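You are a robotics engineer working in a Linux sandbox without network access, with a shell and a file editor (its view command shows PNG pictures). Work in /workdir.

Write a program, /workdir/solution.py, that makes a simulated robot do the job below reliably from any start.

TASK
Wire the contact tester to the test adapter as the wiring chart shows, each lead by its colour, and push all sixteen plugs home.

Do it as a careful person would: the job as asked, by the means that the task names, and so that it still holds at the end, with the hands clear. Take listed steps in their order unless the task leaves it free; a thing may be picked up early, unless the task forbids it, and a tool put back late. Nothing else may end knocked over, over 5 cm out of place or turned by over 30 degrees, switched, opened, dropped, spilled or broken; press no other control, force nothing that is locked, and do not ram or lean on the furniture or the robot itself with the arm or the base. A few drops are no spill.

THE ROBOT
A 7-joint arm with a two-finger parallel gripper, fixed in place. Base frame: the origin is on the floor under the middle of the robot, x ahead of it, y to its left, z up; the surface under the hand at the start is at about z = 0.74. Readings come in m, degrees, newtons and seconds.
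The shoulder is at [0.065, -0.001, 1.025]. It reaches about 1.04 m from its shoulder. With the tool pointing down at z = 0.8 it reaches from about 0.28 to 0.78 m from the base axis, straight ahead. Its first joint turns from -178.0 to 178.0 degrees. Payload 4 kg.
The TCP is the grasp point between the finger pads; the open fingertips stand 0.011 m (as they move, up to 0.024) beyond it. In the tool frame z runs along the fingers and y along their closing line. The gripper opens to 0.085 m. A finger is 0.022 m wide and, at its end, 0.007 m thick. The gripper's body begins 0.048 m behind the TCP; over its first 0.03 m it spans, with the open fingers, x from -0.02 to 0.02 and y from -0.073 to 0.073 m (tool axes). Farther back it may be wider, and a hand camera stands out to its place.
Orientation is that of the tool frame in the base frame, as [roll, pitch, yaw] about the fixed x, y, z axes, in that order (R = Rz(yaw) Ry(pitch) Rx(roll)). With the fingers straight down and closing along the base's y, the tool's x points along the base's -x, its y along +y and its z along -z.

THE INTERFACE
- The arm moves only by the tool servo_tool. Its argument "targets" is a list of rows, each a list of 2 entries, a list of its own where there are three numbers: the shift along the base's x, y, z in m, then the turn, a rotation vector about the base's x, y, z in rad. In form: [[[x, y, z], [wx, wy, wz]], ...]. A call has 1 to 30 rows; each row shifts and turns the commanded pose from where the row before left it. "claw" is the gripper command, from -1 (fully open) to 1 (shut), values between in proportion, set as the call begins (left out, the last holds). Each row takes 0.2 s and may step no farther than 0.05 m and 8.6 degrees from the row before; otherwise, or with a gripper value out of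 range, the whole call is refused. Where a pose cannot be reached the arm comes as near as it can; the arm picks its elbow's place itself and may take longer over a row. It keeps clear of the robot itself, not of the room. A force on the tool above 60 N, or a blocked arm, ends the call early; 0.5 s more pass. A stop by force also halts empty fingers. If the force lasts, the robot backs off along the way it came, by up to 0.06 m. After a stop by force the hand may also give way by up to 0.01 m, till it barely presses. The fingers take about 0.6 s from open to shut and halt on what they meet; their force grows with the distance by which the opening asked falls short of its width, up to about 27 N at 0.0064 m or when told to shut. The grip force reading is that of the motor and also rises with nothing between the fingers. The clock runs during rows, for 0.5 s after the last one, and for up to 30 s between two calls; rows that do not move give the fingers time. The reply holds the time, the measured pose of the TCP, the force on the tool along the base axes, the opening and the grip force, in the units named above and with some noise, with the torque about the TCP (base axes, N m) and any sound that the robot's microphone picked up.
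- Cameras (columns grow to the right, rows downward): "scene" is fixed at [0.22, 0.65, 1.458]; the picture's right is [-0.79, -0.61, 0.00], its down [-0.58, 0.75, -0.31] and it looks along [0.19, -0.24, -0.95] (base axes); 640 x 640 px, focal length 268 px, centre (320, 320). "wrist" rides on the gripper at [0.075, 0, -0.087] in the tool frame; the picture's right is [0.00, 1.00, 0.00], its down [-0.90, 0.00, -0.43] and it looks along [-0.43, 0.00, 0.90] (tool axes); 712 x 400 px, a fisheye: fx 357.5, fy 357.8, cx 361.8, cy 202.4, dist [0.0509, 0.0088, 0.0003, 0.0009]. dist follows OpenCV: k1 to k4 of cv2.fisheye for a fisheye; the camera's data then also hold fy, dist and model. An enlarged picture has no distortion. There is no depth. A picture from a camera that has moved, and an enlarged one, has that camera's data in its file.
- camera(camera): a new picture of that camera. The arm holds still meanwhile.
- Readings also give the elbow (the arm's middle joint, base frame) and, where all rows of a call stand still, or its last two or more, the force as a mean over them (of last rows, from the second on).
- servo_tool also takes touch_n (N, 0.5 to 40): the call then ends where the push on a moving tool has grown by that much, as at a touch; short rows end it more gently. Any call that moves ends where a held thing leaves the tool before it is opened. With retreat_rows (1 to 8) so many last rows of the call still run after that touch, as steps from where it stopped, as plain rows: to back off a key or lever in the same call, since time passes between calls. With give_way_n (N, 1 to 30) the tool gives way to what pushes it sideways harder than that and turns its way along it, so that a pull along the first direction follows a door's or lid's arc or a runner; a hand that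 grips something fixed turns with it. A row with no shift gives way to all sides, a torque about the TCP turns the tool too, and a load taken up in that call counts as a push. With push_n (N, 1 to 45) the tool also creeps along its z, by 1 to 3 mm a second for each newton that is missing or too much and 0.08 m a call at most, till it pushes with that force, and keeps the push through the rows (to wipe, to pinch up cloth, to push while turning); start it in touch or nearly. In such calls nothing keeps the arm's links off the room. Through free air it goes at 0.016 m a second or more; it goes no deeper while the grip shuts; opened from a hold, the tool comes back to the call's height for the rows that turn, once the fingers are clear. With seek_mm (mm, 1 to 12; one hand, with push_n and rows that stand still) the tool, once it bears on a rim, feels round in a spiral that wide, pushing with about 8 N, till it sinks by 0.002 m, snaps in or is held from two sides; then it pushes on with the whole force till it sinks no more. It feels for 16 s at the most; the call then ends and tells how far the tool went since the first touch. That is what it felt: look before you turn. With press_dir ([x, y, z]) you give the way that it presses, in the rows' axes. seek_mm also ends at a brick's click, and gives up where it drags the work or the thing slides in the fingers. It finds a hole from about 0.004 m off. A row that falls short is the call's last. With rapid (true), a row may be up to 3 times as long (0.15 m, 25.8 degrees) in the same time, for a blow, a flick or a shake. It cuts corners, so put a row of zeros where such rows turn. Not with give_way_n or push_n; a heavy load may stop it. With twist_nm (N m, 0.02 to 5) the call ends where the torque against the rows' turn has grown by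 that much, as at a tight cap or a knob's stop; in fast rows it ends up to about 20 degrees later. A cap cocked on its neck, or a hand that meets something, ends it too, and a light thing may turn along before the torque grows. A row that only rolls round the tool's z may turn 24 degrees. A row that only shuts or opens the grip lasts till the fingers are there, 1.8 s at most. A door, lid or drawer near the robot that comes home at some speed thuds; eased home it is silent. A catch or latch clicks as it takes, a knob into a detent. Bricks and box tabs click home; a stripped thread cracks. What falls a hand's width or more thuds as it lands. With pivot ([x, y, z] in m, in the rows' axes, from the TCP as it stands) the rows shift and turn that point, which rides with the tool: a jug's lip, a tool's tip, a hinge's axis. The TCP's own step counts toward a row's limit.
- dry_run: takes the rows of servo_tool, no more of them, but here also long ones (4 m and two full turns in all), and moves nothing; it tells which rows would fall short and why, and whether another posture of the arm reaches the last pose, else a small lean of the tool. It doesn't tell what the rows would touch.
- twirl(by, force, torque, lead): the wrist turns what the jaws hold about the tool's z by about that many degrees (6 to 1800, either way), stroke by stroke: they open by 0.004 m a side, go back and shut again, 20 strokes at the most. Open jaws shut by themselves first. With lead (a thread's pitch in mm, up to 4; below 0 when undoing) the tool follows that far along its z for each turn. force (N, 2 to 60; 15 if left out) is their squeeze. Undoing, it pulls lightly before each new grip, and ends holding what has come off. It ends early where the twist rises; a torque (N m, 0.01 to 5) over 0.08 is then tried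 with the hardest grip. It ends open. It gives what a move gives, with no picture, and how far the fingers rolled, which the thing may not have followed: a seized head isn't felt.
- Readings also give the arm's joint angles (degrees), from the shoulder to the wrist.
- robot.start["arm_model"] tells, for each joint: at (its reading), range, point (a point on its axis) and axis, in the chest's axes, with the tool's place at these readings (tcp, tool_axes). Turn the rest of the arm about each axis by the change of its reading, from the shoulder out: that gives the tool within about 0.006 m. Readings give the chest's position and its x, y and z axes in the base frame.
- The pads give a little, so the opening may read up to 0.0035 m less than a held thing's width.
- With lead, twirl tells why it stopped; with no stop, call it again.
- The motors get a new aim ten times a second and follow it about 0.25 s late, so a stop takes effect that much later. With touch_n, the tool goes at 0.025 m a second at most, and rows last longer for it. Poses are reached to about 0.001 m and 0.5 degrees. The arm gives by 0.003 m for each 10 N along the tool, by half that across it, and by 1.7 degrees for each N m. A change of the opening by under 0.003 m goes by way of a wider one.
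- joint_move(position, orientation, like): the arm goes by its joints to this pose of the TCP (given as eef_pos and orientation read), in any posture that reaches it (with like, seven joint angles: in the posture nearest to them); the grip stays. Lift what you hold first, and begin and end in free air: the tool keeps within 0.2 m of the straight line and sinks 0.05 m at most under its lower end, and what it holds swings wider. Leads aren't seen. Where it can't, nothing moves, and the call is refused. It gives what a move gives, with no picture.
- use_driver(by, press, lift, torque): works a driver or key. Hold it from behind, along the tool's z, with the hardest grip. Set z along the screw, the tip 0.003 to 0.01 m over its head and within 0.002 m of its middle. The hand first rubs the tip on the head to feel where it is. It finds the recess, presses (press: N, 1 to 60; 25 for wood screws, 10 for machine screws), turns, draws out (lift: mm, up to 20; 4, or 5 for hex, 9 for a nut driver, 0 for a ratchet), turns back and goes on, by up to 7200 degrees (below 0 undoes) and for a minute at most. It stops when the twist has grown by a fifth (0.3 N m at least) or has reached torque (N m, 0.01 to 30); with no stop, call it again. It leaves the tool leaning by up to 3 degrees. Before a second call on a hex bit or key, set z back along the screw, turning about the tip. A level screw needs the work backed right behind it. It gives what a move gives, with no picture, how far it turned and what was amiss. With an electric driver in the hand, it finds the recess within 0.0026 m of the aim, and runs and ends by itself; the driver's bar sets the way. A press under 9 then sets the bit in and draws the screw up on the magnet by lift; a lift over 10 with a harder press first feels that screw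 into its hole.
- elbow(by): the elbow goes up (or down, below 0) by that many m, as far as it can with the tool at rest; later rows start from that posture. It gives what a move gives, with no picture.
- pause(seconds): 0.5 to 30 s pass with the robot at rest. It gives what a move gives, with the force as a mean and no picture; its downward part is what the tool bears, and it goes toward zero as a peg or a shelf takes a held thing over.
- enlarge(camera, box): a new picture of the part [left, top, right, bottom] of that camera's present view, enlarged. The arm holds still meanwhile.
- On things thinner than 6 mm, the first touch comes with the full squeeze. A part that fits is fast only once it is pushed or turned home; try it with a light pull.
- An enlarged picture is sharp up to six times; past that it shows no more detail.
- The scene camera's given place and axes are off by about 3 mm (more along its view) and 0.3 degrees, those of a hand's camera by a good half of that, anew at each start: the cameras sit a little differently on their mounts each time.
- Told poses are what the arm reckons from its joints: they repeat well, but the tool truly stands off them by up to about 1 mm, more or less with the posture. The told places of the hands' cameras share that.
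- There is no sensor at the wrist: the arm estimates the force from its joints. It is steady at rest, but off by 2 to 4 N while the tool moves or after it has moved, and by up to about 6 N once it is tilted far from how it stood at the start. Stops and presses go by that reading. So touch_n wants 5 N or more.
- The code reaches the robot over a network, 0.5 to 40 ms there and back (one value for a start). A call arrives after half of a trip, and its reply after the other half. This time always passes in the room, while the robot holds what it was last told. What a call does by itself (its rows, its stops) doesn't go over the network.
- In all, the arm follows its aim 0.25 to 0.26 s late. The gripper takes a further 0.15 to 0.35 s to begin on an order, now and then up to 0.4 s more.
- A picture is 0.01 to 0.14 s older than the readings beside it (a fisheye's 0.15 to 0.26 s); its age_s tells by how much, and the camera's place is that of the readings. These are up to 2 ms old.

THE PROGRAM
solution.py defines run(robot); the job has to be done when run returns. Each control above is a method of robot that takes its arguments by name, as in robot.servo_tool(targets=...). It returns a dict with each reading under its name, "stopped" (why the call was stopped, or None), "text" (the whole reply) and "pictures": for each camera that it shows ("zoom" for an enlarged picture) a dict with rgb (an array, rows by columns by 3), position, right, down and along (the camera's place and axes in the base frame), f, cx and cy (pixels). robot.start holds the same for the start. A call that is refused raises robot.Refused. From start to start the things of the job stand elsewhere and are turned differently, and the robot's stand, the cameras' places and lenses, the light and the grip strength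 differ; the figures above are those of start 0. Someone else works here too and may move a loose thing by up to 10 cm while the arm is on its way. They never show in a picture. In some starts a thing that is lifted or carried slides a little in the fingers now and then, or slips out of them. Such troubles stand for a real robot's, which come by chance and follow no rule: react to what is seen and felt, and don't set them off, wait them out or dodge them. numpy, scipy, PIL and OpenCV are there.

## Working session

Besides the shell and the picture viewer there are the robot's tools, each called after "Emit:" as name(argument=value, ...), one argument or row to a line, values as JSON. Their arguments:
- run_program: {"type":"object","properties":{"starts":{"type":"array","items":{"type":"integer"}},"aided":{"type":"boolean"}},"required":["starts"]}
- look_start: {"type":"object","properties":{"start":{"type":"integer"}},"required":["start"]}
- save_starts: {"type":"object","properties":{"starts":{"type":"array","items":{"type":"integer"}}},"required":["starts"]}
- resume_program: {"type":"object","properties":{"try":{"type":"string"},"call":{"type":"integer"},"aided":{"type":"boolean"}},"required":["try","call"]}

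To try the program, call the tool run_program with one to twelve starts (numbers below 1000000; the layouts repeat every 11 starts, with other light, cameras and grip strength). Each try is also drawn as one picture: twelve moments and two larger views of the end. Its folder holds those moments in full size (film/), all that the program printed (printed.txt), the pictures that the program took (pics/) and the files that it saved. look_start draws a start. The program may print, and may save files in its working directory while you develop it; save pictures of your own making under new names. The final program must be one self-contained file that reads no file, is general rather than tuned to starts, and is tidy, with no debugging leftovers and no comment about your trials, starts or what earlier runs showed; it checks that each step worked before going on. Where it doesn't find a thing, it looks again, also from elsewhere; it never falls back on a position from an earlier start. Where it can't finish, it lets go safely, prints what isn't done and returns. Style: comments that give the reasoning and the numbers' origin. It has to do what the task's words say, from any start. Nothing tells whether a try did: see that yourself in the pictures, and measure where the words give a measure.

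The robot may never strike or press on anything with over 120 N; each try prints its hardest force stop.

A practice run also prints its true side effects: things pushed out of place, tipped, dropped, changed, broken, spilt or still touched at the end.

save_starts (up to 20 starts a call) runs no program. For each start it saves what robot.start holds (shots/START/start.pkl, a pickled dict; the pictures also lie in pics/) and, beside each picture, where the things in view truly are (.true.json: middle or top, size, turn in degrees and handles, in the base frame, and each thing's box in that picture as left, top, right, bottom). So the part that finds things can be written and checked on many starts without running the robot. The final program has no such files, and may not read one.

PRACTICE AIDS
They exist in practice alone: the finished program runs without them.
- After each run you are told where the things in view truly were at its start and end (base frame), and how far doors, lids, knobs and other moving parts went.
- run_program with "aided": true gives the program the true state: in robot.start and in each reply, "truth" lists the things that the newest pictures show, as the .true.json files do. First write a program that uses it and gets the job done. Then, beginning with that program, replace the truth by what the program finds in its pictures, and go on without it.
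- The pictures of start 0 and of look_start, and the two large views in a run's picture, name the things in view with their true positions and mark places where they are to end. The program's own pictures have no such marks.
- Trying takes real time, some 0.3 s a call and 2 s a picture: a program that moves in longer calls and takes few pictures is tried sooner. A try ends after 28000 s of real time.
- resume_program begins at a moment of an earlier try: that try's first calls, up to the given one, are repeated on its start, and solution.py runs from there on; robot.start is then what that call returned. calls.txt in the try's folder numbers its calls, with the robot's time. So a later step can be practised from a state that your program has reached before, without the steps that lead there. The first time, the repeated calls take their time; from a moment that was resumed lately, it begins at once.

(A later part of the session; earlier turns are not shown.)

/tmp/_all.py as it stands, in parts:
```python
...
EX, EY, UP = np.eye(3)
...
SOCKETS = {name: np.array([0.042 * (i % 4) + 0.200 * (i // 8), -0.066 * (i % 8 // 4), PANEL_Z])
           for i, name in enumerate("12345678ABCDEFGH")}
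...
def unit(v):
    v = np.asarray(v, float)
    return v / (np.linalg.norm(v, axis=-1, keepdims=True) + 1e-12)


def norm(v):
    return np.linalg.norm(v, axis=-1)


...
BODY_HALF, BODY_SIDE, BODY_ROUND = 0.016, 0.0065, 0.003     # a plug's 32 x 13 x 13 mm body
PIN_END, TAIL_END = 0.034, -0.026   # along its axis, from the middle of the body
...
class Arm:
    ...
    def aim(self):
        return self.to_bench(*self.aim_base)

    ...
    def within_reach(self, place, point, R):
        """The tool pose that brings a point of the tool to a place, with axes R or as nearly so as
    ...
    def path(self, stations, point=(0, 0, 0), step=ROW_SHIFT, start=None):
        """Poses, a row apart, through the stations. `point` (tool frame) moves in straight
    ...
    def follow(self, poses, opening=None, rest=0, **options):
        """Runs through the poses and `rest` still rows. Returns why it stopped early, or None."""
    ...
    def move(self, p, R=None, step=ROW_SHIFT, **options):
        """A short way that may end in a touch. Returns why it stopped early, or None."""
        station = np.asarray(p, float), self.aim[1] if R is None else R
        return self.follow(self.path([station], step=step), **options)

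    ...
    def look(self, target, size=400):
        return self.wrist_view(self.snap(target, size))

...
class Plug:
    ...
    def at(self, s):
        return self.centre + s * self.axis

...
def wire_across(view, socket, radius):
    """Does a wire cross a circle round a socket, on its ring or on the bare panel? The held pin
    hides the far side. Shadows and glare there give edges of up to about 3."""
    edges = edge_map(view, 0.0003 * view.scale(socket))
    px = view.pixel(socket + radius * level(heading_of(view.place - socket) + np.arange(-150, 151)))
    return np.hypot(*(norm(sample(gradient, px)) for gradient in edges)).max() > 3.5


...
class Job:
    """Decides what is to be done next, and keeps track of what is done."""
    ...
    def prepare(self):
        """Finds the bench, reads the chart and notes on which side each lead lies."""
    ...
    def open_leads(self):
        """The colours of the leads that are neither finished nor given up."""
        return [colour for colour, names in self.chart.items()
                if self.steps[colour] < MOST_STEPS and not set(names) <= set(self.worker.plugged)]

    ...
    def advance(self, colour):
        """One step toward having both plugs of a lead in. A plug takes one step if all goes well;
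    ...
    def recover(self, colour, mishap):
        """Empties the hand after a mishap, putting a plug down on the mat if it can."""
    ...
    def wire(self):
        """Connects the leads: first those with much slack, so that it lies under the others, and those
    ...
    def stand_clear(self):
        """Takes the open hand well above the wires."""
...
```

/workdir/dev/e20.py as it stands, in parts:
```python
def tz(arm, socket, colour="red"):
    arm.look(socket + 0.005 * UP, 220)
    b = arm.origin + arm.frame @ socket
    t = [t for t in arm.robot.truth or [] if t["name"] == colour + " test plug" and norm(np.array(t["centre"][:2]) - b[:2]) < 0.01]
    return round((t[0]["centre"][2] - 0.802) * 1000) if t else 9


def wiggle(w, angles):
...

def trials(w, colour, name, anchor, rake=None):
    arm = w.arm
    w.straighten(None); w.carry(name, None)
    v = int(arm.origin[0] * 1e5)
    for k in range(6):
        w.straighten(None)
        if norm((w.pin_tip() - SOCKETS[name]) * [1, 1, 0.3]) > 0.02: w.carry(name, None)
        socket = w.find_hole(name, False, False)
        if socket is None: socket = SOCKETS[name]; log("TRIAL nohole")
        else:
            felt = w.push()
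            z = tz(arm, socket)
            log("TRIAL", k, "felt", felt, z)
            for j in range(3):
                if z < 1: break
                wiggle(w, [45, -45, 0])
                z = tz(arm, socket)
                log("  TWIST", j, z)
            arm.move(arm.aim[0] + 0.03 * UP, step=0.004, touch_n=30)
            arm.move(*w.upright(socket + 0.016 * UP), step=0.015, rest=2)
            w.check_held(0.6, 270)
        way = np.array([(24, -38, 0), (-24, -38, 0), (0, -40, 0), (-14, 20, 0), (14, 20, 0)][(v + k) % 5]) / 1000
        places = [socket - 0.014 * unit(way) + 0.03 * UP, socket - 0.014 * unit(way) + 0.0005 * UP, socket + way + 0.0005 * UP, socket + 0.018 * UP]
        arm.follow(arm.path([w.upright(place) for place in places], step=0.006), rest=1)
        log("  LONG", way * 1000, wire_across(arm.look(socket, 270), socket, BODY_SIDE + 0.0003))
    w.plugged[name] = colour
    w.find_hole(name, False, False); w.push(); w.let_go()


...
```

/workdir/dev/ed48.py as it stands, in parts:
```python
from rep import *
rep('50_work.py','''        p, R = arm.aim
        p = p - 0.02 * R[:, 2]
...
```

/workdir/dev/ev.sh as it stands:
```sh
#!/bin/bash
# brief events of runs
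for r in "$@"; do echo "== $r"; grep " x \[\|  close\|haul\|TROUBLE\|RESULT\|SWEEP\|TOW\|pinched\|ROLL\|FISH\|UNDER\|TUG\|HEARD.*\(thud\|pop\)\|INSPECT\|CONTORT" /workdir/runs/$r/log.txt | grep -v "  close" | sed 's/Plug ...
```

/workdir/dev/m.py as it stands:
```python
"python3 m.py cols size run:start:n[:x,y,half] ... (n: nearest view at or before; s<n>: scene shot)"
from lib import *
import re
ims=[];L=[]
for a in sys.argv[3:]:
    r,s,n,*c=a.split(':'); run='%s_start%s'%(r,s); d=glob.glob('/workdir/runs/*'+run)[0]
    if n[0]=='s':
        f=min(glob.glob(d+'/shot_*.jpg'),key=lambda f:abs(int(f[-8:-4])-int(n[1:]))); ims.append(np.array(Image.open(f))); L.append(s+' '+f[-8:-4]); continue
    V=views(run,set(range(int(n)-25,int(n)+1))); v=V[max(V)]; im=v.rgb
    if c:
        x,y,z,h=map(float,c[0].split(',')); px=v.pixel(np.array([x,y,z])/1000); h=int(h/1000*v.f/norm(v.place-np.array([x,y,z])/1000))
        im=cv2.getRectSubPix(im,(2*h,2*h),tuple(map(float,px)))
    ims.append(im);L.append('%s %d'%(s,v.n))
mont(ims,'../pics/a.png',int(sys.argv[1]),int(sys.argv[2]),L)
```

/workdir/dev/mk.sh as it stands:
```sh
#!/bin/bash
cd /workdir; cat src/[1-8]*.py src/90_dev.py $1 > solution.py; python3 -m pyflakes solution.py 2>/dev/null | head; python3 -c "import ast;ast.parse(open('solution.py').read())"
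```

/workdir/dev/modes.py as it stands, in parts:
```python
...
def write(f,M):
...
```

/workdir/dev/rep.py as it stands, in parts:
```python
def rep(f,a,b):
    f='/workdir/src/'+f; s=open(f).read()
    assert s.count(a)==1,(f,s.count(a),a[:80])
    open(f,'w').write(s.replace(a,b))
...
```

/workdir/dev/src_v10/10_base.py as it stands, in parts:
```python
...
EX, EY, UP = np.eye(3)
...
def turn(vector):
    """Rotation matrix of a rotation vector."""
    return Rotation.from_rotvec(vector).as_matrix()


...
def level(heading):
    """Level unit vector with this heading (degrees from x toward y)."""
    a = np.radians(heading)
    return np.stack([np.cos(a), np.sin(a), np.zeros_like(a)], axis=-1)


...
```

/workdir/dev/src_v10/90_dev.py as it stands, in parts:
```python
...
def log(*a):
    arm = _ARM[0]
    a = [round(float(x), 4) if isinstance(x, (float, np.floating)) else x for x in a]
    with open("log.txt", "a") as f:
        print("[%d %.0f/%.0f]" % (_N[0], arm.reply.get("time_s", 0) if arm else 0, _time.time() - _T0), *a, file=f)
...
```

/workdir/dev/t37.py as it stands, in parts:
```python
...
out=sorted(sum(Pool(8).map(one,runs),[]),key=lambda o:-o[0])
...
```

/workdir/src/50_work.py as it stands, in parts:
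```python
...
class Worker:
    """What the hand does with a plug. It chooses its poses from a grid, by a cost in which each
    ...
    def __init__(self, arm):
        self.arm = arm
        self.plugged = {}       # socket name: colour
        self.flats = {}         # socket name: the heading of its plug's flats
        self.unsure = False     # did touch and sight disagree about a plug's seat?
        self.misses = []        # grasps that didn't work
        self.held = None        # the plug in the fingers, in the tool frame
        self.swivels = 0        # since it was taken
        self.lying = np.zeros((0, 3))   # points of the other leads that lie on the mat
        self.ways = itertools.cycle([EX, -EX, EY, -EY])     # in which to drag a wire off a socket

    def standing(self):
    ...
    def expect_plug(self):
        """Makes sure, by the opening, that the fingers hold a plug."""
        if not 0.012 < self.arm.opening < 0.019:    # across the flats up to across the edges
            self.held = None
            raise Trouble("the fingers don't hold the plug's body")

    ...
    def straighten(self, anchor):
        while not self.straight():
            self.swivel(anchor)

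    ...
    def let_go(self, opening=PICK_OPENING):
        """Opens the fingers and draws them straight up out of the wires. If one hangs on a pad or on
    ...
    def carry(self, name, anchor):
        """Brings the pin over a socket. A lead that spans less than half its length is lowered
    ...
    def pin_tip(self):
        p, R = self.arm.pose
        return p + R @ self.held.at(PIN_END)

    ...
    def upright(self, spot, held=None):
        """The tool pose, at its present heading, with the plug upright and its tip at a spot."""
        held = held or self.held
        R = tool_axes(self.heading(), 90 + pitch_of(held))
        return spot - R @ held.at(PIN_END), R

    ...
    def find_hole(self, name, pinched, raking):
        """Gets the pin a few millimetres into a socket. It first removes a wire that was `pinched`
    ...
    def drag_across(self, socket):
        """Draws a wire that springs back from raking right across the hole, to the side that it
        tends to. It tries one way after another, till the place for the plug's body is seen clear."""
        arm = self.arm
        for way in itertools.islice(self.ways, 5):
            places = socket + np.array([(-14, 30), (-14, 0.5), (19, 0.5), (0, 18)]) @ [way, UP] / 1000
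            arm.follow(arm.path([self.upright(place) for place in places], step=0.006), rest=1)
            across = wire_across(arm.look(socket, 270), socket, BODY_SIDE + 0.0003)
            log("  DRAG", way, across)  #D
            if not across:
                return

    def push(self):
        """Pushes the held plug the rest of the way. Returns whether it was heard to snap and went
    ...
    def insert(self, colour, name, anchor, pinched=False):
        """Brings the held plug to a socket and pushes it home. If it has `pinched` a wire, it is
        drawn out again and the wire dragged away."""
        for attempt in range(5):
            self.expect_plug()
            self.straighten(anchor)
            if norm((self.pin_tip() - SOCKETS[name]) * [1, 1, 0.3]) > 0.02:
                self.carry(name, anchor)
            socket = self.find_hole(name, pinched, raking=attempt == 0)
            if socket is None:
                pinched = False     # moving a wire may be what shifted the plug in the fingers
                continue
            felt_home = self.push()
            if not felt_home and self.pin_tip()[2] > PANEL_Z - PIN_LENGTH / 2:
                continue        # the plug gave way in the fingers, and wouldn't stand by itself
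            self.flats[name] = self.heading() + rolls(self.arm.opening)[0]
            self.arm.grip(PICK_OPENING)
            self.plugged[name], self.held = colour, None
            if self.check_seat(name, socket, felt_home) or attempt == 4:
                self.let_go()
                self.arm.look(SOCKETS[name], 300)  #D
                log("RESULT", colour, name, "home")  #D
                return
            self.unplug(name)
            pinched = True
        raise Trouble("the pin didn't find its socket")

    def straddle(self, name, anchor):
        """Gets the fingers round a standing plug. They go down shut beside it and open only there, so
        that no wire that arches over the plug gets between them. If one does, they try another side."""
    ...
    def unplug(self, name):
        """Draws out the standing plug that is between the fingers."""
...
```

```bash
cd /workdir/dev; python3 - <<'E'
s=open('e20.py').read()
i=s.index('def trials')
s=s[:i]+'''def out(w, socket):
    arm = w.arm
    arm.move(arm.aim[0] + 0.03 * UP, step=0.004, touch_n=30)
    w.expect_plug()


def trials(w, colour, name, anchor, rake=None):
    arm = w.arm
    v = int(arm.origin[0] * 1e5)
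    for name in "374A8EBF":
        for k in range(5):
            w.swivels = 0
            w.straighten(None)
            if norm((w.pin_tip() - SOCKETS[name]) * [1, 1, 0.3]) > 0.02: w.carry(name, None)
            if k:
                v += 1
                far = 19 if name in "AB" else 38
                way = np.array([(24, -38, 0), (-24 * far / 38, far, 0), (-24, -38, 0), (24 * far / 38, far, 0)][v % 4]) / 1000
                def drag(socket):
                    places = [socket - 0.014 * unit(way) + 0.03 * UP, socket - 0.014 * unit(way) + 0.0005 * UP, socket + way + 0.0005 * UP, socket + 0.018 * UP]
                    arm.follow(arm.path([w.upright(place) for place in places], step=0.006), rest=1)
                    log("  LONG", way * 1000, wire_across(arm.look(socket, 270), socket, BODY_SIDE + 0.0003))
                w.drag_across = drag
            socket = w.find_hole(name, k > 0, False)
            if socket is None:
                log("TRIAL nohole"); continue
            felt = w.push()
            z = 0 if felt else tz(arm, socket, "green")
            log("TRIAL", name, k, "felt", felt, z)
            for j in range(2 if k == 0 else 1):
                if z < 1: break
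                wiggle(w, [45, -45, 0])
                z = tz(arm, socket, "green")
                log("  TWIST", j, z)
            out(w, socket)
            if z < 1: break
    w.straighten(None); w.carry("6", None)
    w.find_hole("6", False, False); w.push(); w.let_go()
    w.plugged["6"] = colour


def run(robot):
    job = Job(robot)
    job.prepare()
    job.chart.update(white=("5", "G"), blue=("1", "C"), green=("6", "B"))
    for c in ("blue", "white", "green"):
        if c == "green":
            job.stand_clear()
            job.worker.insert = lambda *a, **k: trials(job.worker, *a, **k)
        for i in range(5):
            if c not in job.open_leads() or "6" in job.worker.plugged or job.arm.reply["time_s"] > 1300: break
            try: job.advance(c)
            except job.mishaps as m:
                job.recover(c, m)
    job.stand_clear()
'''
open('e20.py','w').write(s)
E
./mk.sh dev/e20.py
```

```text
(no output)
```

Emit:
run_program(
  starts=[20000,20001,20002,20005,20006,20007,20009,20010],
  aided=true,
)

```text
start 20000: the program ran to its end; ended at 868 s after 411 calls; force stops 0; side effects: none; picture: runs/042_start20000/film.png
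truly, at the start (base frame, m): red test lead middle [0.674, 0.025, 0.743]; red test plug middle [0.57, 0.093, 0.746], turned 141.0 degrees; red test plug middle [0.597, 0.122, 0.746], turned 133.0 degrees; blue test lead middle [0.217, 0.637, 0.743]; blue test plug middle [0.267, 0.524, 0.746], turned 125.0 degrees; blue test plug middle [0.301, 0.546, 0.746], turned 122.0 degrees; yellow test lead middle [0.842, 0.17, 0.743]; yellow test plug middle [0.74, 0.241, 0.746], turned 148.0 degrees; yellow test plug middle [0.768, 0.269, 0.746], turned 134.0 degrees; green test lead middle [0.06, 0.534, 0.743]; green test plug middle [0.124, 0.427, 0.746], turned 136.0 degrees; green test plug middle [0.155, 0.453, 0.746], turned 126.0 degrees; white test lead middle [0.276, 0.714, 0.743]; white test plug middle [0.335, 0.605, 0.746], turned 134.0 degrees; white test plug middle [0.367, 0.63, 0.746], turned 124.0 degrees; black test lead middle [0.594, -0.035, 0.743]
truly, at the end (base frame, m): red test lead middle [0.674, 0.025, 0.743]; red test plug middle [0.57, 0.093, 0.746], turned 141.0 degrees; red test plug middle [0.597, 0.122, 0.746], turned 133.0 degrees; blue test lead middle [0.419, 0.326, 0.824]; blue test plug middle [0.524, 0.233, 0.802], turned -135.0 degrees; blue test plug middle [0.323, 0.433, 0.802], turned -40.0 degrees; yellow test lead middle [0.842, 0.17, 0.743]; yellow test plug middle [0.74, 0.241, 0.746], turned 148.0 degrees; yellow test plug middle [0.768, 0.269, 0.746], turned 134.0 degrees; green test lead middle [0.248, 0.294, 0.776]; green test plug middle [0.255, 0.318, 0.747], turned 31.0 degrees; green test plug middle [0.306, 0.357, 0.802], turned -44.0 degrees; white test lead middle [0.398, 0.307, 0.827]; white test plug middle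 [0.276, 0.387, 0.802], turned -41.0 degrees; white test plug middle [0.477, 0.186, 0.802], turned 29.0 degrees; black test lead middle [0.594, -0.035, 0.743]

start 20001: the program ran to its end; ended at 856 s after 406 calls; force stops 0; side effects: none; picture: runs/042_start20001/film.png
truly, at the start (base frame, m): red test lead middle [0.602, 0.007, 0.743]; red test plug middle [0.513, 0.095, 0.746], turned 133.0 degrees; red test plug middle [0.549, 0.115, 0.746], turned 122.0 degrees; blue test lead middle [0.123, 0.595, 0.743]; blue test plug middle [0.208, 0.505, 0.746], turned 144.0 degrees; blue test plug middle [0.232, 0.537, 0.746], turned 142.0 degrees; yellow test lead middle [0.708, 0.103, 0.743]; yellow test plug middle [0.635, 0.203, 0.746], turned 127.0 degrees; yellow test plug middle [0.671, 0.221, 0.746], turned 116.0 degrees; green test lead middle [0.021, 0.488, 0.743]; green test plug middle [0.104, 0.396, 0.746], turned 147.0 degrees; green test plug middle [0.128, 0.427, 0.746], turned 137.0 degrees; white test lead middle [0.148, 0.664, 0.743]; white test plug middle [0.257, 0.605, 0.746], turned 167.0 degrees; white test plug middle [0.27, 0.643, 0.746], turned 157.0 degrees; black test lead middle [0.527, -0.031, 0.743]
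truly, at the end (base frame, m): red test lead middle [0.602, 0.007, 0.743]; red test plug middle [0.513, 0.095, 0.746], turned 133.0 degrees; red test plug middle [0.549, 0.115, 0.746], turned 122.0 degrees; blue test lead middle [0.341, 0.325, 0.827]; blue test plug middle [0.453, 0.233, 0.802], turned -135.0 degrees; blue test plug middle [0.253, 0.433, 0.802], turned -40.0 degrees; yellow test lead middle [0.708, 0.103, 0.743]; yellow test plug middle [0.635, 0.203, 0.746], turned 127.0 degrees; yellow test plug middle [0.671, 0.221, 0.746], turned 116.0 degrees; green test lead middle [0.21, 0.333, 0.8]; green test plug middle [0.236, 0.357, 0.802], turned -29.0 degrees; green test plug middle [0.163, 0.436, 0.76], turned -41.0 degrees; white test lead middle [0.327, 0.308, 0.832]; white test plug middle [0.206, 0.387, 0.802], turned -66.0 degrees; white test plug middle [0.407, 0.186, 0.802], turned 35.0 degrees; black test lead middle [0.527, -0.031, 0.743]

start 20002: the program ran to its end; ended at 803 s after 370 calls; force stops 0; side effects: none; picture: runs/042_start20002/film.png
truly, at the start (base frame, m): red test lead middle [0.772, 0.053, 0.744]; red test plug middle [0.659, 0.092, 0.746], turned 148.0 degrees; red test plug middle [0.672, 0.131, 0.746], turned 163.0 degrees; blue test lead middle [0.243, 0.679, 0.743]; blue test plug middle [0.293, 0.566, 0.746], turned 124.0 degrees; blue test plug middle [0.326, 0.588, 0.746], turned 122.0 degrees; yellow test lead middle [0.819, 0.161, 0.743]; yellow test plug middle [0.734, 0.251, 0.746], turned 135.0 degrees; yellow test plug middle [0.767, 0.273, 0.746], turned 123.0 degrees; green test lead middle [0.114, 0.592, 0.743]; green test plug middle [0.149, 0.473, 0.746], turned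 122.0 degrees; green test plug middle [0.185, 0.49, 0.746], turned 112.0 degrees; white test lead middle [0.3, 0.762, 0.743]; white test plug middle [0.356, 0.652, 0.746], turned 132.0 degrees; white test plug middle [0.388, 0.675, 0.746], turned 122.0 degrees; black test lead middle [0.638, -0.025, 0.743]
truly, at the end (base frame, m): red test lead middle [0.772, 0.053, 0.744]; red test plug middle [0.659, 0.092, 0.746], turned 148.0 degrees; red test plug middle [0.672, 0.131, 0.746], turned 163.0 degrees; blue test lead middle [0.451, 0.347, 0.826]; blue test plug middle [0.358, 0.469, 0.802], turned -40.0 degrees; blue test plug middle [0.559, 0.268, 0.802], turned 46.0 degrees; yellow test lead middle [0.819, 0.161, 0.743]; yellow test plug middle [0.734, 0.251, 0.746], turned 135.0 degrees; yellow test plug middle [0.767, 0.273, 0.746], turned 123.0 degrees; green test lead middle [0.296, 0.376, 0.799]; green test plug middle [0.274, 0.478, 0.76], turned 143.0 degrees; green test plug middle [0.342, 0.392, 0.802], turned -60.0 degrees; white test lead middle [0.43, 0.347, 0.825]; white test plug middle [0.312, 0.422, 0.802], turned -55.0 degrees; white test plug middle [0.512, 0.221, 0.802], turned 30.0 degrees; black test lead middle [0.638, -0.025, 0.743]

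start 20005: the program ran to its end; ended at 852 s after 379 calls; force stops 0; side effects: none; picture: runs/042_start20005/film.png
truly, at the start (base frame, m): red test lead middle [0.697, -0.047, 0.743]; red test plug middle [0.588, 0.011, 0.746], turned 143.0 degrees; red test plug middle [0.611, 0.044, 0.746], turned 129.0 degrees; blue test lead middle [0.218, 0.55, 0.743]; blue test plug middle [0.27, 0.437, 0.746], turned 126.0 degrees; blue test plug middle [0.303, 0.46, 0.746], turned 123.0 degrees; yellow test lead middle [0.771, 0.026, 0.743]; yellow test plug middle [0.7, 0.126, 0.746], turned 119.0 degrees; yellow test plug middle [0.732, 0.143, 0.746], turned 114.0 degrees; green test lead middle [0.096, 0.421, 0.743]; green test plug middle [0.165, 0.318, 0.746], turned 139.0 degrees; green test plug middle [0.194, 0.345, 0.746], turned 129.0 degrees; white test lead middle [0.243, 0.627, 0.743]; white test plug middle [0.319, 0.529, 0.746], turned 143.0 degrees; white test plug middle [0.347, 0.559, 0.746], turned 133.0 degrees; black test lead middle [0.607, -0.1, 0.743]
truly, at the end (base frame, m): red test lead middle [0.697, -0.047, 0.743]; red test plug middle [0.588, 0.011, 0.746], turned 143.0 degrees; red test plug middle [0.611, 0.044, 0.746], turned 129.0 degrees; blue test lead middle [0.415, 0.255, 0.827]; blue test plug middle [0.524, 0.162, 0.802], turned -135.0 degrees; blue test plug middle [0.323, 0.363, 0.802], turned -40.0 degrees; yellow test lead middle [0.771, 0.026, 0.743]; yellow test plug middle [0.7, 0.126, 0.746], turned 119.0 degrees; yellow test plug middle [0.732, 0.143, 0.746], turned 114.0 degrees; green test lead middle [0.286, 0.235, 0.778]; green test plug middle [0.306, 0.286, 0.802], turned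 -24.0 degrees; green test plug middle [0.205, 0.324, 0.746], turned -155.0 degrees; white test lead middle [0.398, 0.246, 0.835]; white test plug middle [0.277, 0.316, 0.802], turned -26.0 degrees; white test plug middle [0.477, 0.115, 0.802], turned 20.0 degrees; black test lead middle [0.607, -0.1, 0.743]

start 20006: the program ran to its end; ended at 862 s after 431 calls; force stops 0; side effects: none; picture: runs/042_start20006/film.png
truly, at the start (base frame, m): red test lead middle [0.818, -0.028, 0.743]; red test plug middle [0.715, 0.042, 0.746], turned 140.0 degrees; red test plug middle [0.743, 0.071, 0.746], turned 132.0 degrees; blue test lead middle [0.323, 0.58, 0.743]; blue test plug middle [0.377, 0.469, 0.746], turned 127.0 degrees; blue test plug middle [0.41, 0.492, 0.746], turned 124.0 degrees; yellow test lead middle [0.911, 0.066, 0.743]; yellow test plug middle [0.818, 0.148, 0.746], turned 141.0 degrees; yellow test plug middle [0.849, 0.174, 0.746], turned 127.0 degrees; green test lead middle [0.164, 0.432, 0.743]; green test plug middle [0.258, 0.351, 0.746], turned 164.0 degrees; green test plug middle [0.279, 0.386, 0.746], turned 147.0 degrees; white test lead middle [0.387, 0.675, 0.743]; white test plug middle [0.442, 0.564, 0.746], turned 132.0 degrees; white test plug middle [0.475, 0.587, 0.746], turned 122.0 degrees; black test lead middle [0.696, -0.094, 0.743]
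truly, at the end (base frame, m): red test lead middle [0.818, -0.028, 0.743]; red test plug middle [0.715, 0.042, 0.746], turned 140.0 degrees; red test plug middle [0.743, 0.071, 0.746], turned 132.0 degrees; blue test lead middle [0.527, 0.293, 0.822]; blue test plug middle [0.63, 0.197, 0.802], turned -145.0 degrees; blue test plug middle [0.429, 0.398, 0.802], turned -39.0 degrees; yellow test lead middle [0.911, 0.066, 0.743]; yellow test plug middle [0.818, 0.148, 0.746], turned 141.0 degrees; yellow test plug middle [0.849, 0.174, 0.746], turned 127.0 degrees; green test lead middle [0.469, 0.351, 0.809]; green test plug middle [0.382, 0.458, 0.759], turned 107.0 degrees; green test plug middle [0.412, 0.322, 0.802], turned -64.0 degrees; white test lead middle [0.318, 0.369, 0.78]; white test plug middle [0.383, 0.351, 0.802], turned -59.0 degrees; white test plug middle [0.379, 0.496, 0.746], turned 142.0 degrees; black test lead middle [0.696, -0.094, 0.743]

start 20007: the program ran to its end; ended at 907 s after 451 calls; force stops 0; side effects: none; picture: runs/042_start20007/film.png
truly, at the start (base frame, m): red test lead middle [0.667, -0.017, 0.743]; red test plug middle [0.562, 0.05, 0.746], turned 142.0 degrees; red test plug middle [0.589, 0.079, 0.746], turned 133.0 degrees; blue test lead middle [0.157, 0.568, 0.743]; blue test plug middle [0.239, 0.475, 0.746], turned 142.0 degrees; blue test plug middle [0.264, 0.506, 0.746], turned 140.0 degrees; yellow test lead middle [0.772, 0.101, 0.743]; yellow test plug middle [0.685, 0.19, 0.746], turned 137.0 degrees; yellow test plug middle [0.718, 0.213, 0.746], turned 123.0 degrees; green test lead middle [0.012, 0.478, 0.743]; green test plug middle [0.081, 0.374, 0.746], turned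 139.0 degrees; green test plug middle [0.11, 0.402, 0.746], turned 129.0 degrees; white test lead middle [0.206, 0.653, 0.743]; white test plug middle [0.286, 0.557, 0.746], turned 145.0 degrees; white test plug middle [0.312, 0.588, 0.746], turned 135.0 degrees; black test lead middle [0.544, -0.091, 0.743]
truly, at the end (base frame, m): red test lead middle [0.667, -0.017, 0.743]; red test plug middle [0.562, 0.05, 0.746], turned 142.0 degrees; red test plug middle [0.589, 0.079, 0.746], turned 133.0 degrees; blue test lead middle [0.374, 0.285, 0.838]; blue test plug middle [0.489, 0.197, 0.802], turned -135.0 degrees; blue test plug middle [0.288, 0.398, 0.802], turned -40.0 degrees; yellow test lead middle [0.772, 0.101, 0.743]; yellow test plug middle [0.685, 0.19, 0.746], turned 137.0 degrees; yellow test plug middle [0.718, 0.213, 0.746], turned 123.0 degrees; green test lead middle [0.184, 0.276, 0.712]; green test plug middle [0.271, 0.322, 0.802], turned -34.0 degrees; white test lead middle [0.359, 0.268, 0.823]; white test plug middle [0.241, 0.351, 0.802], turned -26.0 degrees; white test plug middle [0.442, 0.151, 0.802], turned 29.0 degrees; black test lead middle [0.544, -0.091, 0.743]; black test plug middle [0.469, 0.007, 0.746], turned 105.0 degrees

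start 20009: the program ran to its end; ended at 738 s after 345 calls; force stops 0; side effects: none; picture: runs/042_start20009/film.png
truly, at the start (base frame, m): red test lead middle [0.668, 0.055, 0.743]; red test plug middle [0.558, 0.115, 0.746], turned 151.0 degrees; red test plug middle [0.587, 0.146, 0.746], turned 147.0 degrees; blue test lead middle [0.162, 0.629, 0.743]; blue test plug middle [0.249, 0.541, 0.746], turned 146.0 degrees; blue test plug middle [0.273, 0.574, 0.746], turned 144.0 degrees; yellow test lead middle [0.827, 0.231, 0.743]; yellow test plug middle [0.704, 0.245, 0.746], turned 176.0 degrees; yellow test plug middle [0.715, 0.284, 0.746], turned 162.0 degrees; green test lead middle [0.007, 0.512, 0.743]; green test plug middle [0.101, 0.431, 0.746], turned 174.0 degrees; green test plug middle [0.122, 0.465, 0.746], turned 156.0 degrees; white test lead middle [0.216, 0.717, 0.743]; white test plug middle [0.289, 0.617, 0.746], turned 142.0 degrees; white test plug middle [0.317, 0.645, 0.746], turned 132.0 degrees; black test lead middle [0.564, -0.055, 0.742]
truly, at the end (base frame, m): red test lead middle [0.668, 0.055, 0.743]; red test plug middle [0.558, 0.115, 0.746], turned 151.0 degrees; red test plug middle [0.587, 0.146, 0.746], turned 147.0 degrees; blue test lead middle [0.379, 0.36, 0.83]; blue test plug middle [0.488, 0.268, 0.802], turned -136.0 degrees; blue test plug middle [0.288, 0.469, 0.802], turned -40.0 degrees; yellow test lead middle [0.827, 0.231, 0.743]; yellow test plug middle [0.704, 0.245, 0.746], turned 176.0 degrees; yellow test plug middle [0.715, 0.284, 0.746], turned 162.0 degrees; green test lead middle [0.324, 0.431, 0.81]; green test plug middle [0.245, 0.529, 0.76], turned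 70.0 degrees; green test plug middle [0.271, 0.392, 0.802], turned -40.0 degrees; white test lead middle [0.171, 0.448, 0.781]; white test plug middle [0.241, 0.422, 0.802], turned -40.0 degrees; white test plug middle [0.254, 0.566, 0.749], turned 137.0 degrees; black test lead middle [0.564, -0.055, 0.742]

start 20010: the program ran to its end; ended at 797 s after 371 calls; force stops 0; side effects: none; picture: runs/042_start20010/film.png
truly, at the start (base frame, m): red test lead middle [0.719, -0.014, 0.744]; red test plug middle [0.652, 0.09, 0.746], turned -164.0 degrees; red test plug middle [0.689, 0.107, 0.746], turned 155.0 degrees; blue test lead middle [0.273, 0.61, 0.743]; blue test plug middle [0.343, 0.508, 0.746], turned 136.0 degrees; blue test plug middle [0.372, 0.536, 0.746], turned 133.0 degrees; yellow test lead middle [0.88, 0.135, 0.743]; yellow test plug middle [0.797, 0.227, 0.746], turned 134.0 degrees; yellow test plug middle [0.831, 0.249, 0.746], turned 120.0 degrees; green test lead middle [0.136, 0.559, 0.743]; green test plug middle [0.189, 0.447, 0.746], turned 130.0 degrees; green test plug middle [0.222, 0.47, 0.746], turned 120.0 degrees; white test lead middle [0.342, 0.727, 0.743]; white test plug middle [0.382, 0.61, 0.746], turned 124.0 degrees; white test plug middle [0.417, 0.629, 0.746], turned 114.0 degrees; black test lead middle [0.699, -0.077, 0.744]
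truly, at the end (base frame, m): red test lead middle [0.719, -0.014, 0.744]; red test plug middle [0.652, 0.09, 0.746], turned -164.0 degrees; red test plug middle [0.689, 0.107, 0.746], turned 155.0 degrees; blue test lead middle [0.489, 0.327, 0.823]; blue test plug middle [0.595, 0.233, 0.802], turned -135.0 degrees; blue test plug middle [0.394, 0.433, 0.802], turned -39.0 degrees; yellow test lead middle [0.88, 0.135, 0.743]; yellow test plug middle [0.797, 0.227, 0.746], turned 134.0 degrees; yellow test plug middle [0.831, 0.249, 0.746], turned 120.0 degrees; green test lead middle [0.432, 0.396, 0.811]; green test plug middle [0.344, 0.504, 0.758], turned 63.0 degrees; green test plug middle [0.377, 0.357, 0.802], turned -64.0 degrees; white test lead middle [0.466, 0.313, 0.829]; white test plug middle [0.347, 0.387, 0.802], turned -55.0 degrees; white test plug middle [0.548, 0.186, 0.802], turned 29.0 degrees; black test lead middle [0.699, -0.077, 0.744]
```

```bash
cd /workdir; for r in runs/042_*; do echo "== $r"; grep "TRIAL\|TWIST\|LONG\|TROUBLE\|wiggle" $r/log.txt | grep -v "TRIAL . 0 felt True" | sed 's/ [0-9]*\/[0-9]*\]/]/' | cut -c1-90; done
```

```text
== runs/042_start20000
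[285] TRIAL A 0 felt False 4
[286]    wiggle -17.219 [ 0.3553 -2.3332 11.1   ]  0.0128
[288]   TWIST 0 3
[289]    wiggle -17.0772 [ 1.2039 -2.474  13.4   ]  0.0128
[291]   TWIST 1 2
[300]   LONG [-24. -38.   0.] False
[306] TRIAL A 1 felt True 0
[369] TRIAL F 0 felt False 2
[370]    wiggle -16.92 [ 0.7787 -1.2015 12.    ] snap 0.0128
[372]   TWIST 0 2
[373]    wiggle -18.0783 [-0.4939 -1.4853 13.3   ]  0.0128
[375]   TWIST 1 2
[384]   LONG [24. 38.  0.] True
[390] TRIAL F 1 felt True 0
== runs/042_start20001
[364] TRIAL F 0 felt False 4
[365]    wiggle -16.346 [ 0.3563 -1.4843 15.    ]  0.0129
[367]   TWIST 0 3
[368]    wiggle -16.6459 [ 0.6387 -1.2009 17.4   ]  0.0129
[370]   TWIST 1 3
[379]   LONG [24. 38.  0.] True
[385] TRIAL F 1 felt True 0
== runs/042_start20002
== runs/042_start20005
== runs/042_start20006
[216] TRIAL 3 0 felt False 2
[217]    wiggle -18.4793 [-0.4966 -3.4646  9.9   ]  0.0129
[219]   TWIST 0 0
[267] TRIAL A 0 felt False 2
[268]    wiggle -16.6367 [-0.8496 -2.2623  7.9   ]  0.0133
[270]   TWIST 0 2
[271]    wiggle -16.5499 [ 0.6352 -2.4752  8.1   ]  0.0129
[273]   TWIST 1 2
[282]   LONG [-24. -38.   0.] True
[289] TRIAL A 1 felt False 2
[290]    wiggle -16.94 [ 2.473  -3.8903  9.9   ]  0.0129
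[292]   TWIST 0 3
[301]   LONG [12. 19.  0.] True
[308] TRIAL A 2 felt False 4
[309]    wiggle -16.7504 [-0.1435 -4.384  11.7   ]  0.0129
[311]   TWIST 0 2
[320]   LONG [ 24. -38.   0.] True
[327] TRIAL A 3 felt False 2
[328]    wiggle -16.3486 [-0.9203 -2.1916  9.1   ]  0.0129
[330]   TWIST 0 2
[339]   LONG [-12.  19.   0.] True
[345] TRIAL A 4 felt True 0
== runs/042_start20007
[348] TRIAL F 0 felt False 2
[349]    wiggle -16.8085 [ 1.8372 -0.5699 16.9   ]  0.0127
[351]   TWIST 0 3
[352]    wiggle -16.6585 [ 1.0582 -1.0631 11.2   ]  0.0127
[354]   TWIST 1 3
[363]   LONG [24. 38.  0.] True
[370] TRIAL F 1 felt False 2
[371]    wiggle -17.326 [ 0.8472 -0.5676 14.1   ]  0.0127
[373]   TWIST 0 2
[382]   LONG [ 24. -38.   0.] True
[389] TRIAL F 2 felt False 2
[390]    wiggle -17.1386 [ 0.1304 -4.8086 13.6   ]  0.0127
[392]   TWIST 0 3
[401]   LONG [-24.  38.   0.] True
[408] TRIAL F 3 felt False 2
[409]    wiggle -17.0087 [-0.3579 -1.9084 14.    ]  0.0127
[411]   TWIST 0 3
[420]   LONG [-24. -38.   0.] True
[427] TRIAL F 4 felt False 2
[428]    wiggle -16.8537 [-0.7822 -1.9074 14.9   ]  0.0127
[430]   TWIST 0 3
== runs/042_start20009
== runs/042_start20010
```

```bash
cd /workdir/dev; python3 m.py 5 300 $(for n in 259 282 301 320 339; do echo 042:20006:$n:200,0,50,40; done) $(for n in 340 363 382 401 420; do echo 042:20007:$n:242,-66,50,40; done) 042:20000:277:200,0,50,40 042:20000:300:200,0,50,40 042:20000:384:242,-66,50,40 042:20001:357:242,-66,50,40 042:20001:379:242,-66,50,40; W=140 ./ev.sh 042_start20006 | sed -n 8,22p
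```

```text
[128 307] haul [-0.273 0.11 0. ]
[156 376] RESULT white 5 home
[160 380] white x [([-122.8 40.5 6.5] h114 up0 s0.93)]
[160 380] UNDER green
[164 388] white x [([-122.9 40.8 6.5] h114 up0 s0.93)]
[164 388] UNDER green
[168 396] white x [([-123.3 40.2 6.5] h115 up0 s0.95)]
[168 396] UNDER green
[172 403] white x [([-123.1 40.5 6.5] h114 up0 s0.94)]
[172 403] UNDER green
[180 422] green x [([ -91.9 -155.3 6.5] h14 up0 s0.93), ([-101.2 -116.3 6.5] h13 up0 s0.93)]
[195 469] haul [-0.091 -0.12 0. ]
[220 532] HEARD pop
[235 554] HEARD pop
[250 578] HEARD pop
```

View /workdir/pics/a.png

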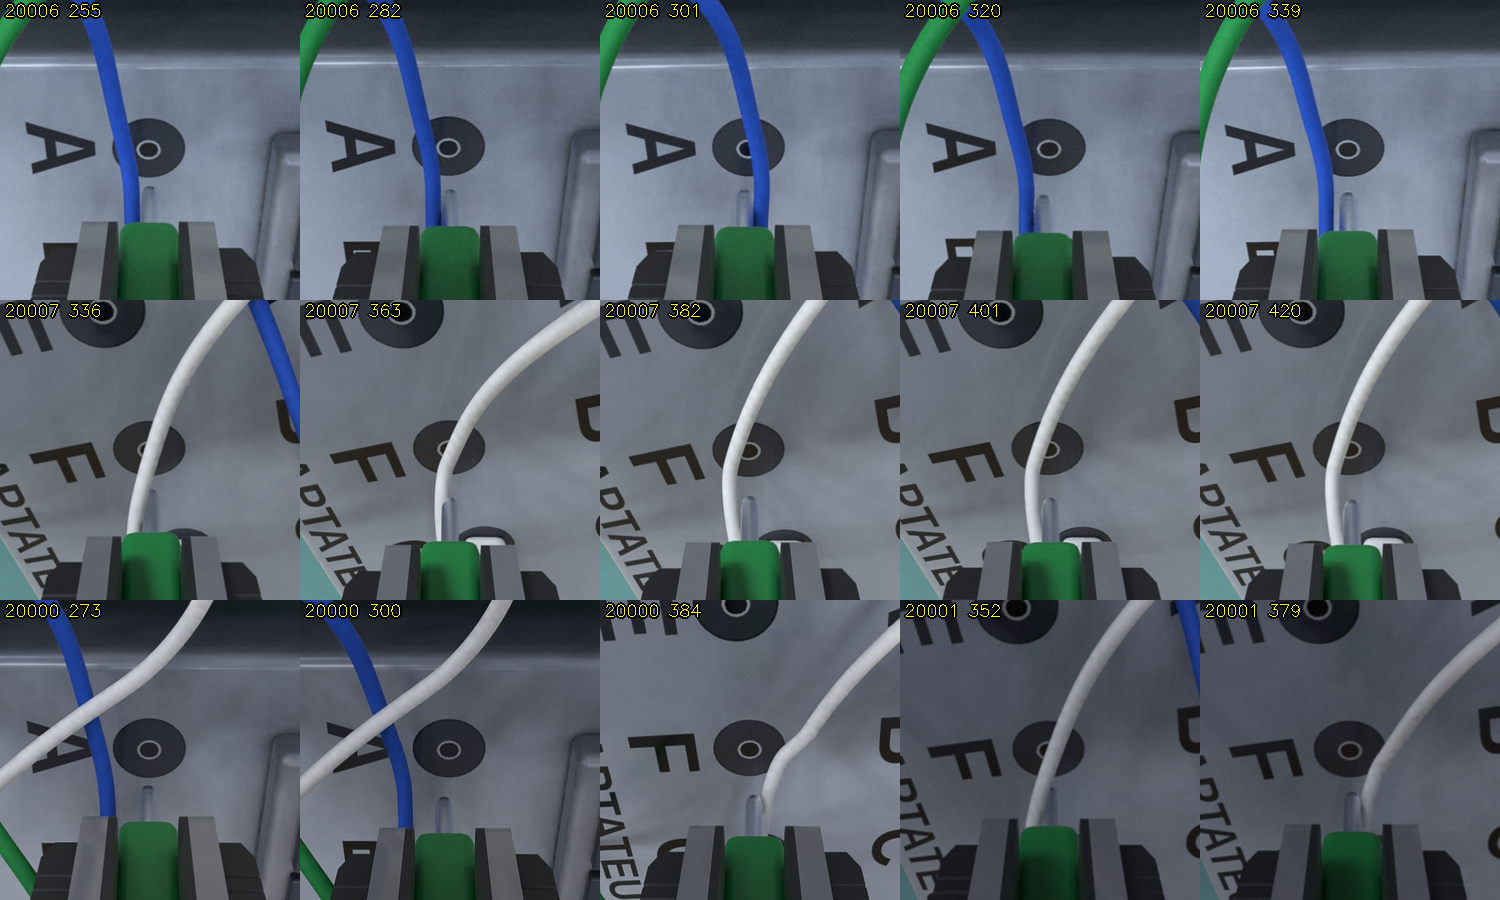

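```bash
cd /workdir; cat > dev/ed49.py <<'E'
from rep import *
rep('50_work.py','''        self.ways = itertools.cycle([EX, -EX, EY, -EY])     # in which to drag a wire off a socket
''','''        # The ways in which to drag a wire off a socket; they lead between its neighbours.
        self.ways = itertools.cycle(level(np.array([58, 238, 122, 302])))
''')
rep('50_work.py','''        """Draws a wire that springs back from raking right across the hole, to the side that it
        tends to. It tries one way after another, till the place for the plug's body is seen clear."""
''','''        """Draws a wire far across the hole, since it springs back by all but a few millimetres.
        It tries one way after another, till the place for the plug's body is seen clear."""
''')
rep('50_work.py','''            places = socket + np.array([(-14, 30), (-14, 0.5), (19, 0.5), (0, 18)]) @ [way, UP] / 1000
''','''            places = socket + np.array([(-18, 30), (-18, 0.5), (45, 0.5), (0, 18)]) @ [way, UP] / 1000
            places[:, 1] = np.minimum(places[:, 1], 0.02)   # short of the adapter's contact block
''')
rep('50_work.py','''            self.unplug(name)
            pinched = True
''','''            self.unplug(name)
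            # With the plug turned, its corners may miss the wire.
            R = turn(np.radians((30, -60, 30, 30)[attempt]) * UP) @ self.arm.aim[1]
            self.arm.move(*self.arm.within_reach(self.pin_tip(), self.held.at(PIN_END), R))
            pinched = True
''')
E
cd dev; python3 ed49.py; cp -r ../src src_v11; cat > e21.py <<'E'


_check = Worker.check_seat
def check2(self, name, socket, felt_home):
    self.n = getattr(self, "n", collections.Counter()); self.n[name] += 1
    if name in "7C4G" and self.n[name] <= 2:
        log("FAKE pinch", name)
        return False
    return _check(self, name, socket, felt_home)
Worker.check_seat = check2
_across = wire_across
_K = itertools.count()
def wire_across(view, socket, radius):
    r = _across(view, socket, radius)
    return r or (radius < 0.008 and next(_K) % 2 == 0)
E
./mk.sh dev/e21.py; python3 final.py; python3 lint.py; sed -n 1,60p ../src/10_base.py
```

```text
blank before 882     def fit(axis):
"""Wires a contact tester to its test adapter with eight leads, as the chart behind them shows.

1. The pattern of the sixteen sockets gives the bench's pose, first in the scene picture, then in
   wrist pictures, which also calibrate the wrist camera.
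2. The chart is read from wrist pictures.
3. Each plug is found by its colour and outline in two views, picked up, swivelled in the fingers
   till it points along them, measured there, felt into its socket and pushed home. Snap, depth
   and a close picture have to bear that out.
4. All plugs are inspected from several sides; doubtful ones are pressed again or set anew.

A step that fails raises Trouble. The hand is then emptied, and that lead is looked for again.
"""
import collections
import contextlib
import itertools

import cv2
import numpy as np
from scipy import ndimage
from scipy.optimize import least_squares, linear_sum_assignment
from scipy.spatial.transform import Rotation

# ---------------------------------------------------------------------------
# The equipment. Lengths are in m, measured by triangulation in enlarged
# pictures. Bench frame: the origin is on the mat under socket 1, x runs along
# the socket rows toward the adapter, y toward the chart, z up.
# ---------------------------------------------------------------------------
EX, EY, UP = np.eye(3)
NEARLY_UP = UP + 1e-3 * EX          # has a cross product with upright things too
PANEL_Z = 0.050                     # top of both boxes
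RING_R = 0.0095                     # coloured ring round a socket
SOCKETS = {name: np.array([0.042 * (i % 4) + 0.200 * (i // 8), -0.066 * (i % 8 // 4), PANEL_Z])
           for i, name in enumerate("12345678ABCDEFGH")}
PANEL_MIDDLE = np.mean(list(SOCKETS.values()), axis=0)
# The paints, as RGB in neutral light; the tester's rings show them in this order.
PAINTS = {"red": (200, 45, 45), "blue": (45, 85, 200), "yellow": (220, 190, 45),
          "green": (45, 150, 75), "white": (220, 222, 228), "black": (42, 42, 46),
          "orange": (230, 115, 45), "purple": (110, 55, 170)}


class Trouble(Exception):
    """A step didn't work; the caller may look again and repeat it."""


class Snag(Trouble):
    """A wire holds the hand back."""


def unit(v):
    v = np.asarray(v, float)
    return v / (np.linalg.norm(v, axis=-1, keepdims=True) + 1e-12)


def norm(v):
    return np.linalg.norm(v, axis=-1)


def dot(a, b):
    return np.sum(a * b, axis=-1)
```

Emit:
run_program(
  starts=[20003,6066,20009,20006],
  aided=true,
)

```text
start 20003: the program ran to its end; ended at 3322 s after 1590 calls; force stops 1, the hardest at 60 N; side effects: none; picture: runs/043_start20003/film.png
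truly, at the start (base frame, m): red test lead middle [0.772, 0.045, 0.743]; red test plug middle [0.685, 0.132, 0.746], turned -167.0 degrees; red test plug middle [0.715, 0.156, 0.746], turned -171.0 degrees; blue test lead middle [0.258, 0.66, 0.743]; blue test plug middle [0.344, 0.572, 0.746], turned 145.0 degrees; blue test plug middle [0.368, 0.604, 0.746], turned 143.0 degrees; yellow test lead middle [0.965, 0.219, 0.743]; yellow test plug middle [0.864, 0.29, 0.746], turned 147.0 degrees; yellow test plug middle [0.892, 0.319, 0.746], turned 133.0 degrees; green test lead middle [0.163, 0.491, 0.742]; green test plug middle [0.265, 0.421, 0.746], turned -136.0 degrees; green test plug middle [0.282, 0.457, 0.746], turned -149.0 degrees; white test lead middle [0.362, 0.731, 0.743]; white test plug middle [0.457, 0.651, 0.746], turned 156.0 degrees; white test plug middle [0.477, 0.686, 0.746], turned 146.0 degrees; black test lead middle [0.736, 0.006, 0.743]
truly, at the end (base frame, m): red test lead middle [0.512, 0.352, 0.833]; red test plug middle [0.63, 0.268, 0.802], turned 121.0 degrees; red test plug middle [0.429, 0.469, 0.802], turned -145.0 degrees; blue test lead middle [0.464, 0.331, 0.825]; blue test plug middle [0.459, 0.439, 0.802], turned -12.0 degrees; blue test plug middle [0.554, 0.251, 0.802], turned 24.0 degrees; yellow test lead middle [0.489, 0.327, 0.822]; yellow test plug middle [0.571, 0.328, 0.802], turned -53.0 degrees; yellow test plug middle [0.489, 0.409, 0.802], turned -42.0 degrees; green test lead middle [0.576, 0.29, 0.826]; green test plug middle [0.613, 0.192, 0.803], turned -154.0 degrees; green test plug middle [0.518, 0.38, 0.802], turned -58.0 degrees; white test lead middle [0.494, 0.387, 0.814]; white test plug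 middle [0.382, 0.422, 0.802], turned -79.0 degrees; white test plug middle [0.6, 0.298, 0.802], turned 41.0 degrees; black test lead middle [0.463, 0.291, 0.807]
All sixteen plugs are home.

start 6066: the program ran to its end; ended at 2387 s after 1045 calls; force stops 0; side effects: none; picture: runs/043_start6066/film.png
truly, at the start (base frame, m): red test lead middle [0.772, 0.045, 0.743]; red test plug middle [0.685, 0.132, 0.746], turned -167.0 degrees; red test plug middle [0.715, 0.156, 0.746], turned -171.0 degrees; blue test lead middle [0.258, 0.66, 0.743]; blue test plug middle [0.344, 0.572, 0.746], turned 145.0 degrees; blue test plug middle [0.368, 0.604, 0.746], turned 143.0 degrees; yellow test lead middle [0.965, 0.219, 0.743]; yellow test plug middle [0.864, 0.29, 0.746], turned 147.0 degrees; green test lead middle [0.163, 0.491, 0.742]; green test plug middle [0.265, 0.421, 0.746], turned -136.0 degrees; green test plug middle [0.282, 0.457, 0.746], turned -149.0 degrees; white test lead middle [0.362, 0.731, 0.743]; white test plug middle [0.457, 0.651, 0.746], turned 156.0 degrees; white test plug middle [0.477, 0.686, 0.746], turned 146.0 degrees; black test lead middle [0.736, 0.006, 0.743]; black test plug middle [0.626, 0.075, 0.746], turned 137.0 degrees
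truly, at the end (base frame, m): red test lead middle [0.509, 0.353, 0.851]; red test plug middle [0.63, 0.268, 0.802], turned 119.0 degrees; red test plug middle [0.429, 0.469, 0.802], turned -135.0 degrees; blue test lead middle [0.466, 0.331, 0.826]; blue test plug middle [0.459, 0.439, 0.802], turned -14.0 degrees; blue test plug middle [0.554, 0.251, 0.802], turned 25.0 degrees; yellow test lead middle [0.483, 0.321, 0.831]; yellow test plug middle [0.571, 0.328, 0.802], turned -51.0 degrees; yellow test plug middle [0.489, 0.409, 0.802], turned -45.0 degrees; green test lead middle [0.511, 0.26, 0.835]; green test plug middle [0.518, 0.38, 0.802], turned -54.0 degrees; green test plug middle [0.613, 0.192, 0.802], turned -65.0 degrees; white test lead middle [0.501, 0.393, 0.829]; white test plug middle [0.382, 0.422, 0.802], turned -71.0 degrees; white test plug middle [0.6, 0.298, 0.802], turned 47.0 degrees; black test lead middle [0.456, 0.287, 0.829]
All sixteen plugs are home.

start 20009: the program ran to its end; ended at 2365 s after 1011 calls; force stops 0; side effects: none; picture: runs/043_start20009/film.png
truly, at the start (base frame, m): red test lead middle [0.668, 0.055, 0.743]; red test plug middle [0.558, 0.115, 0.746], turned 151.0 degrees; red test plug middle [0.587, 0.146, 0.746], turned 147.0 degrees; blue test lead middle [0.162, 0.629, 0.743]; blue test plug middle [0.249, 0.541, 0.746], turned 146.0 degrees; blue test plug middle [0.273, 0.574, 0.746], turned 144.0 degrees; yellow test lead middle [0.827, 0.231, 0.743]; yellow test plug middle [0.704, 0.245, 0.746], turned 176.0 degrees; yellow test plug middle [0.715, 0.284, 0.746], turned 162.0 degrees; green test lead middle [0.007, 0.512, 0.743]; green test plug middle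 [0.101, 0.431, 0.746], turned 174.0 degrees; green test plug middle [0.122, 0.465, 0.746], turned 156.0 degrees; white test lead middle [0.216, 0.717, 0.743]; white test plug middle [0.289, 0.617, 0.746], turned 142.0 degrees; white test plug middle [0.317, 0.645, 0.746], turned 132.0 degrees; black test lead middle [0.564, -0.055, 0.742]
truly, at the end (base frame, m): red test lead middle [0.379, 0.36, 0.849]; red test plug middle [0.288, 0.469, 0.802], turned 34.0 degrees; red test plug middle [0.489, 0.268, 0.802], turned -110.0 degrees; blue test lead middle [0.336, 0.328, 0.835]; blue test plug middle [0.412, 0.251, 0.802], turned -151.0 degrees; blue test plug middle [0.317, 0.439, 0.802], turned -8.0 degrees; yellow test lead middle [0.357, 0.313, 0.831]; yellow test plug middle [0.429, 0.327, 0.802], turned -56.0 degrees; yellow test plug middle [0.347, 0.409, 0.802], turned -46.0 degrees; green test lead middle [0.375, 0.254, 0.83]; green test plug middle [0.472, 0.192, 0.802], turned 115.0 degrees; green test plug middle [0.377, 0.38, 0.802], turned -54.0 degrees; white test lead middle [0.322, 0.347, 0.841]; white test plug middle [0.241, 0.422, 0.802], turned -13.0 degrees; white test plug middle [0.459, 0.298, 0.802], turned 150.0 degrees; black test lead middle [0.323, 0.286, 0.837]
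All sixteen plugs are home.

start 20006: the program ran to its end; ended at 2284 s after 987 calls; force stops 0; side effects: none; picture: runs/043_start20006/film.png
truly, at the start (base frame, m): red test lead middle [0.818, -0.028, 0.743]; red test plug middle [0.715, 0.042, 0.746], turned 140.0 degrees; red test plug middle [0.743, 0.071, 0.746], turned 132.0 degrees; blue test lead middle [0.323, 0.58, 0.743]; blue test plug middle [0.377, 0.469, 0.746], turned 127.0 degrees; blue test plug middle [0.41, 0.492, 0.746], turned 124.0 degrees; yellow test lead middle [0.911, 0.066, 0.743]; yellow test plug middle [0.818, 0.148, 0.746], turned 141.0 degrees; yellow test plug middle [0.849, 0.174, 0.746], turned 127.0 degrees; green test lead middle [0.164, 0.432, 0.743]; green test plug middle [0.258, 0.351, 0.746], turned 164.0 degrees; green test plug middle [0.279, 0.386, 0.746], turned 147.0 degrees; white test lead middle [0.387, 0.675, 0.743]; white test plug middle [0.442, 0.564, 0.746], turned 132.0 degrees; white test plug middle [0.475, 0.587, 0.746], turned 122.0 degrees; black test lead middle [0.696, -0.094, 0.743]
truly, at the end (base frame, m): red test lead middle [0.499, 0.268, 0.842]; red test plug middle [0.63, 0.197, 0.802], turned -90.0 degrees; red test plug middle [0.429, 0.398, 0.802], turned -144.0 degrees; blue test lead middle [0.478, 0.26, 0.834]; blue test plug middle [0.554, 0.18, 0.802], turned -156.0 degrees; blue test plug middle [0.459, 0.368, 0.802], turned -9.0 degrees; yellow test lead middle [0.499, 0.242, 0.827]; yellow test plug middle [0.571, 0.257, 0.802], turned -46.0 degrees; yellow test plug middle [0.489, 0.339, 0.802], turned -45.0 degrees; green test lead middle [0.567, 0.264, 0.858]; green test plug middle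 [0.613, 0.121, 0.802], turned -159.0 degrees; green test plug middle [0.518, 0.309, 0.802], turned -54.0 degrees; white test lead middle [0.5, 0.308, 0.848]; white test plug middle [0.382, 0.351, 0.802], turned -68.0 degrees; white test plug middle [0.6, 0.227, 0.802], turned 49.0 degrees; black test lead middle [0.466, 0.225, 0.833]
All sixteen plugs are home.
```

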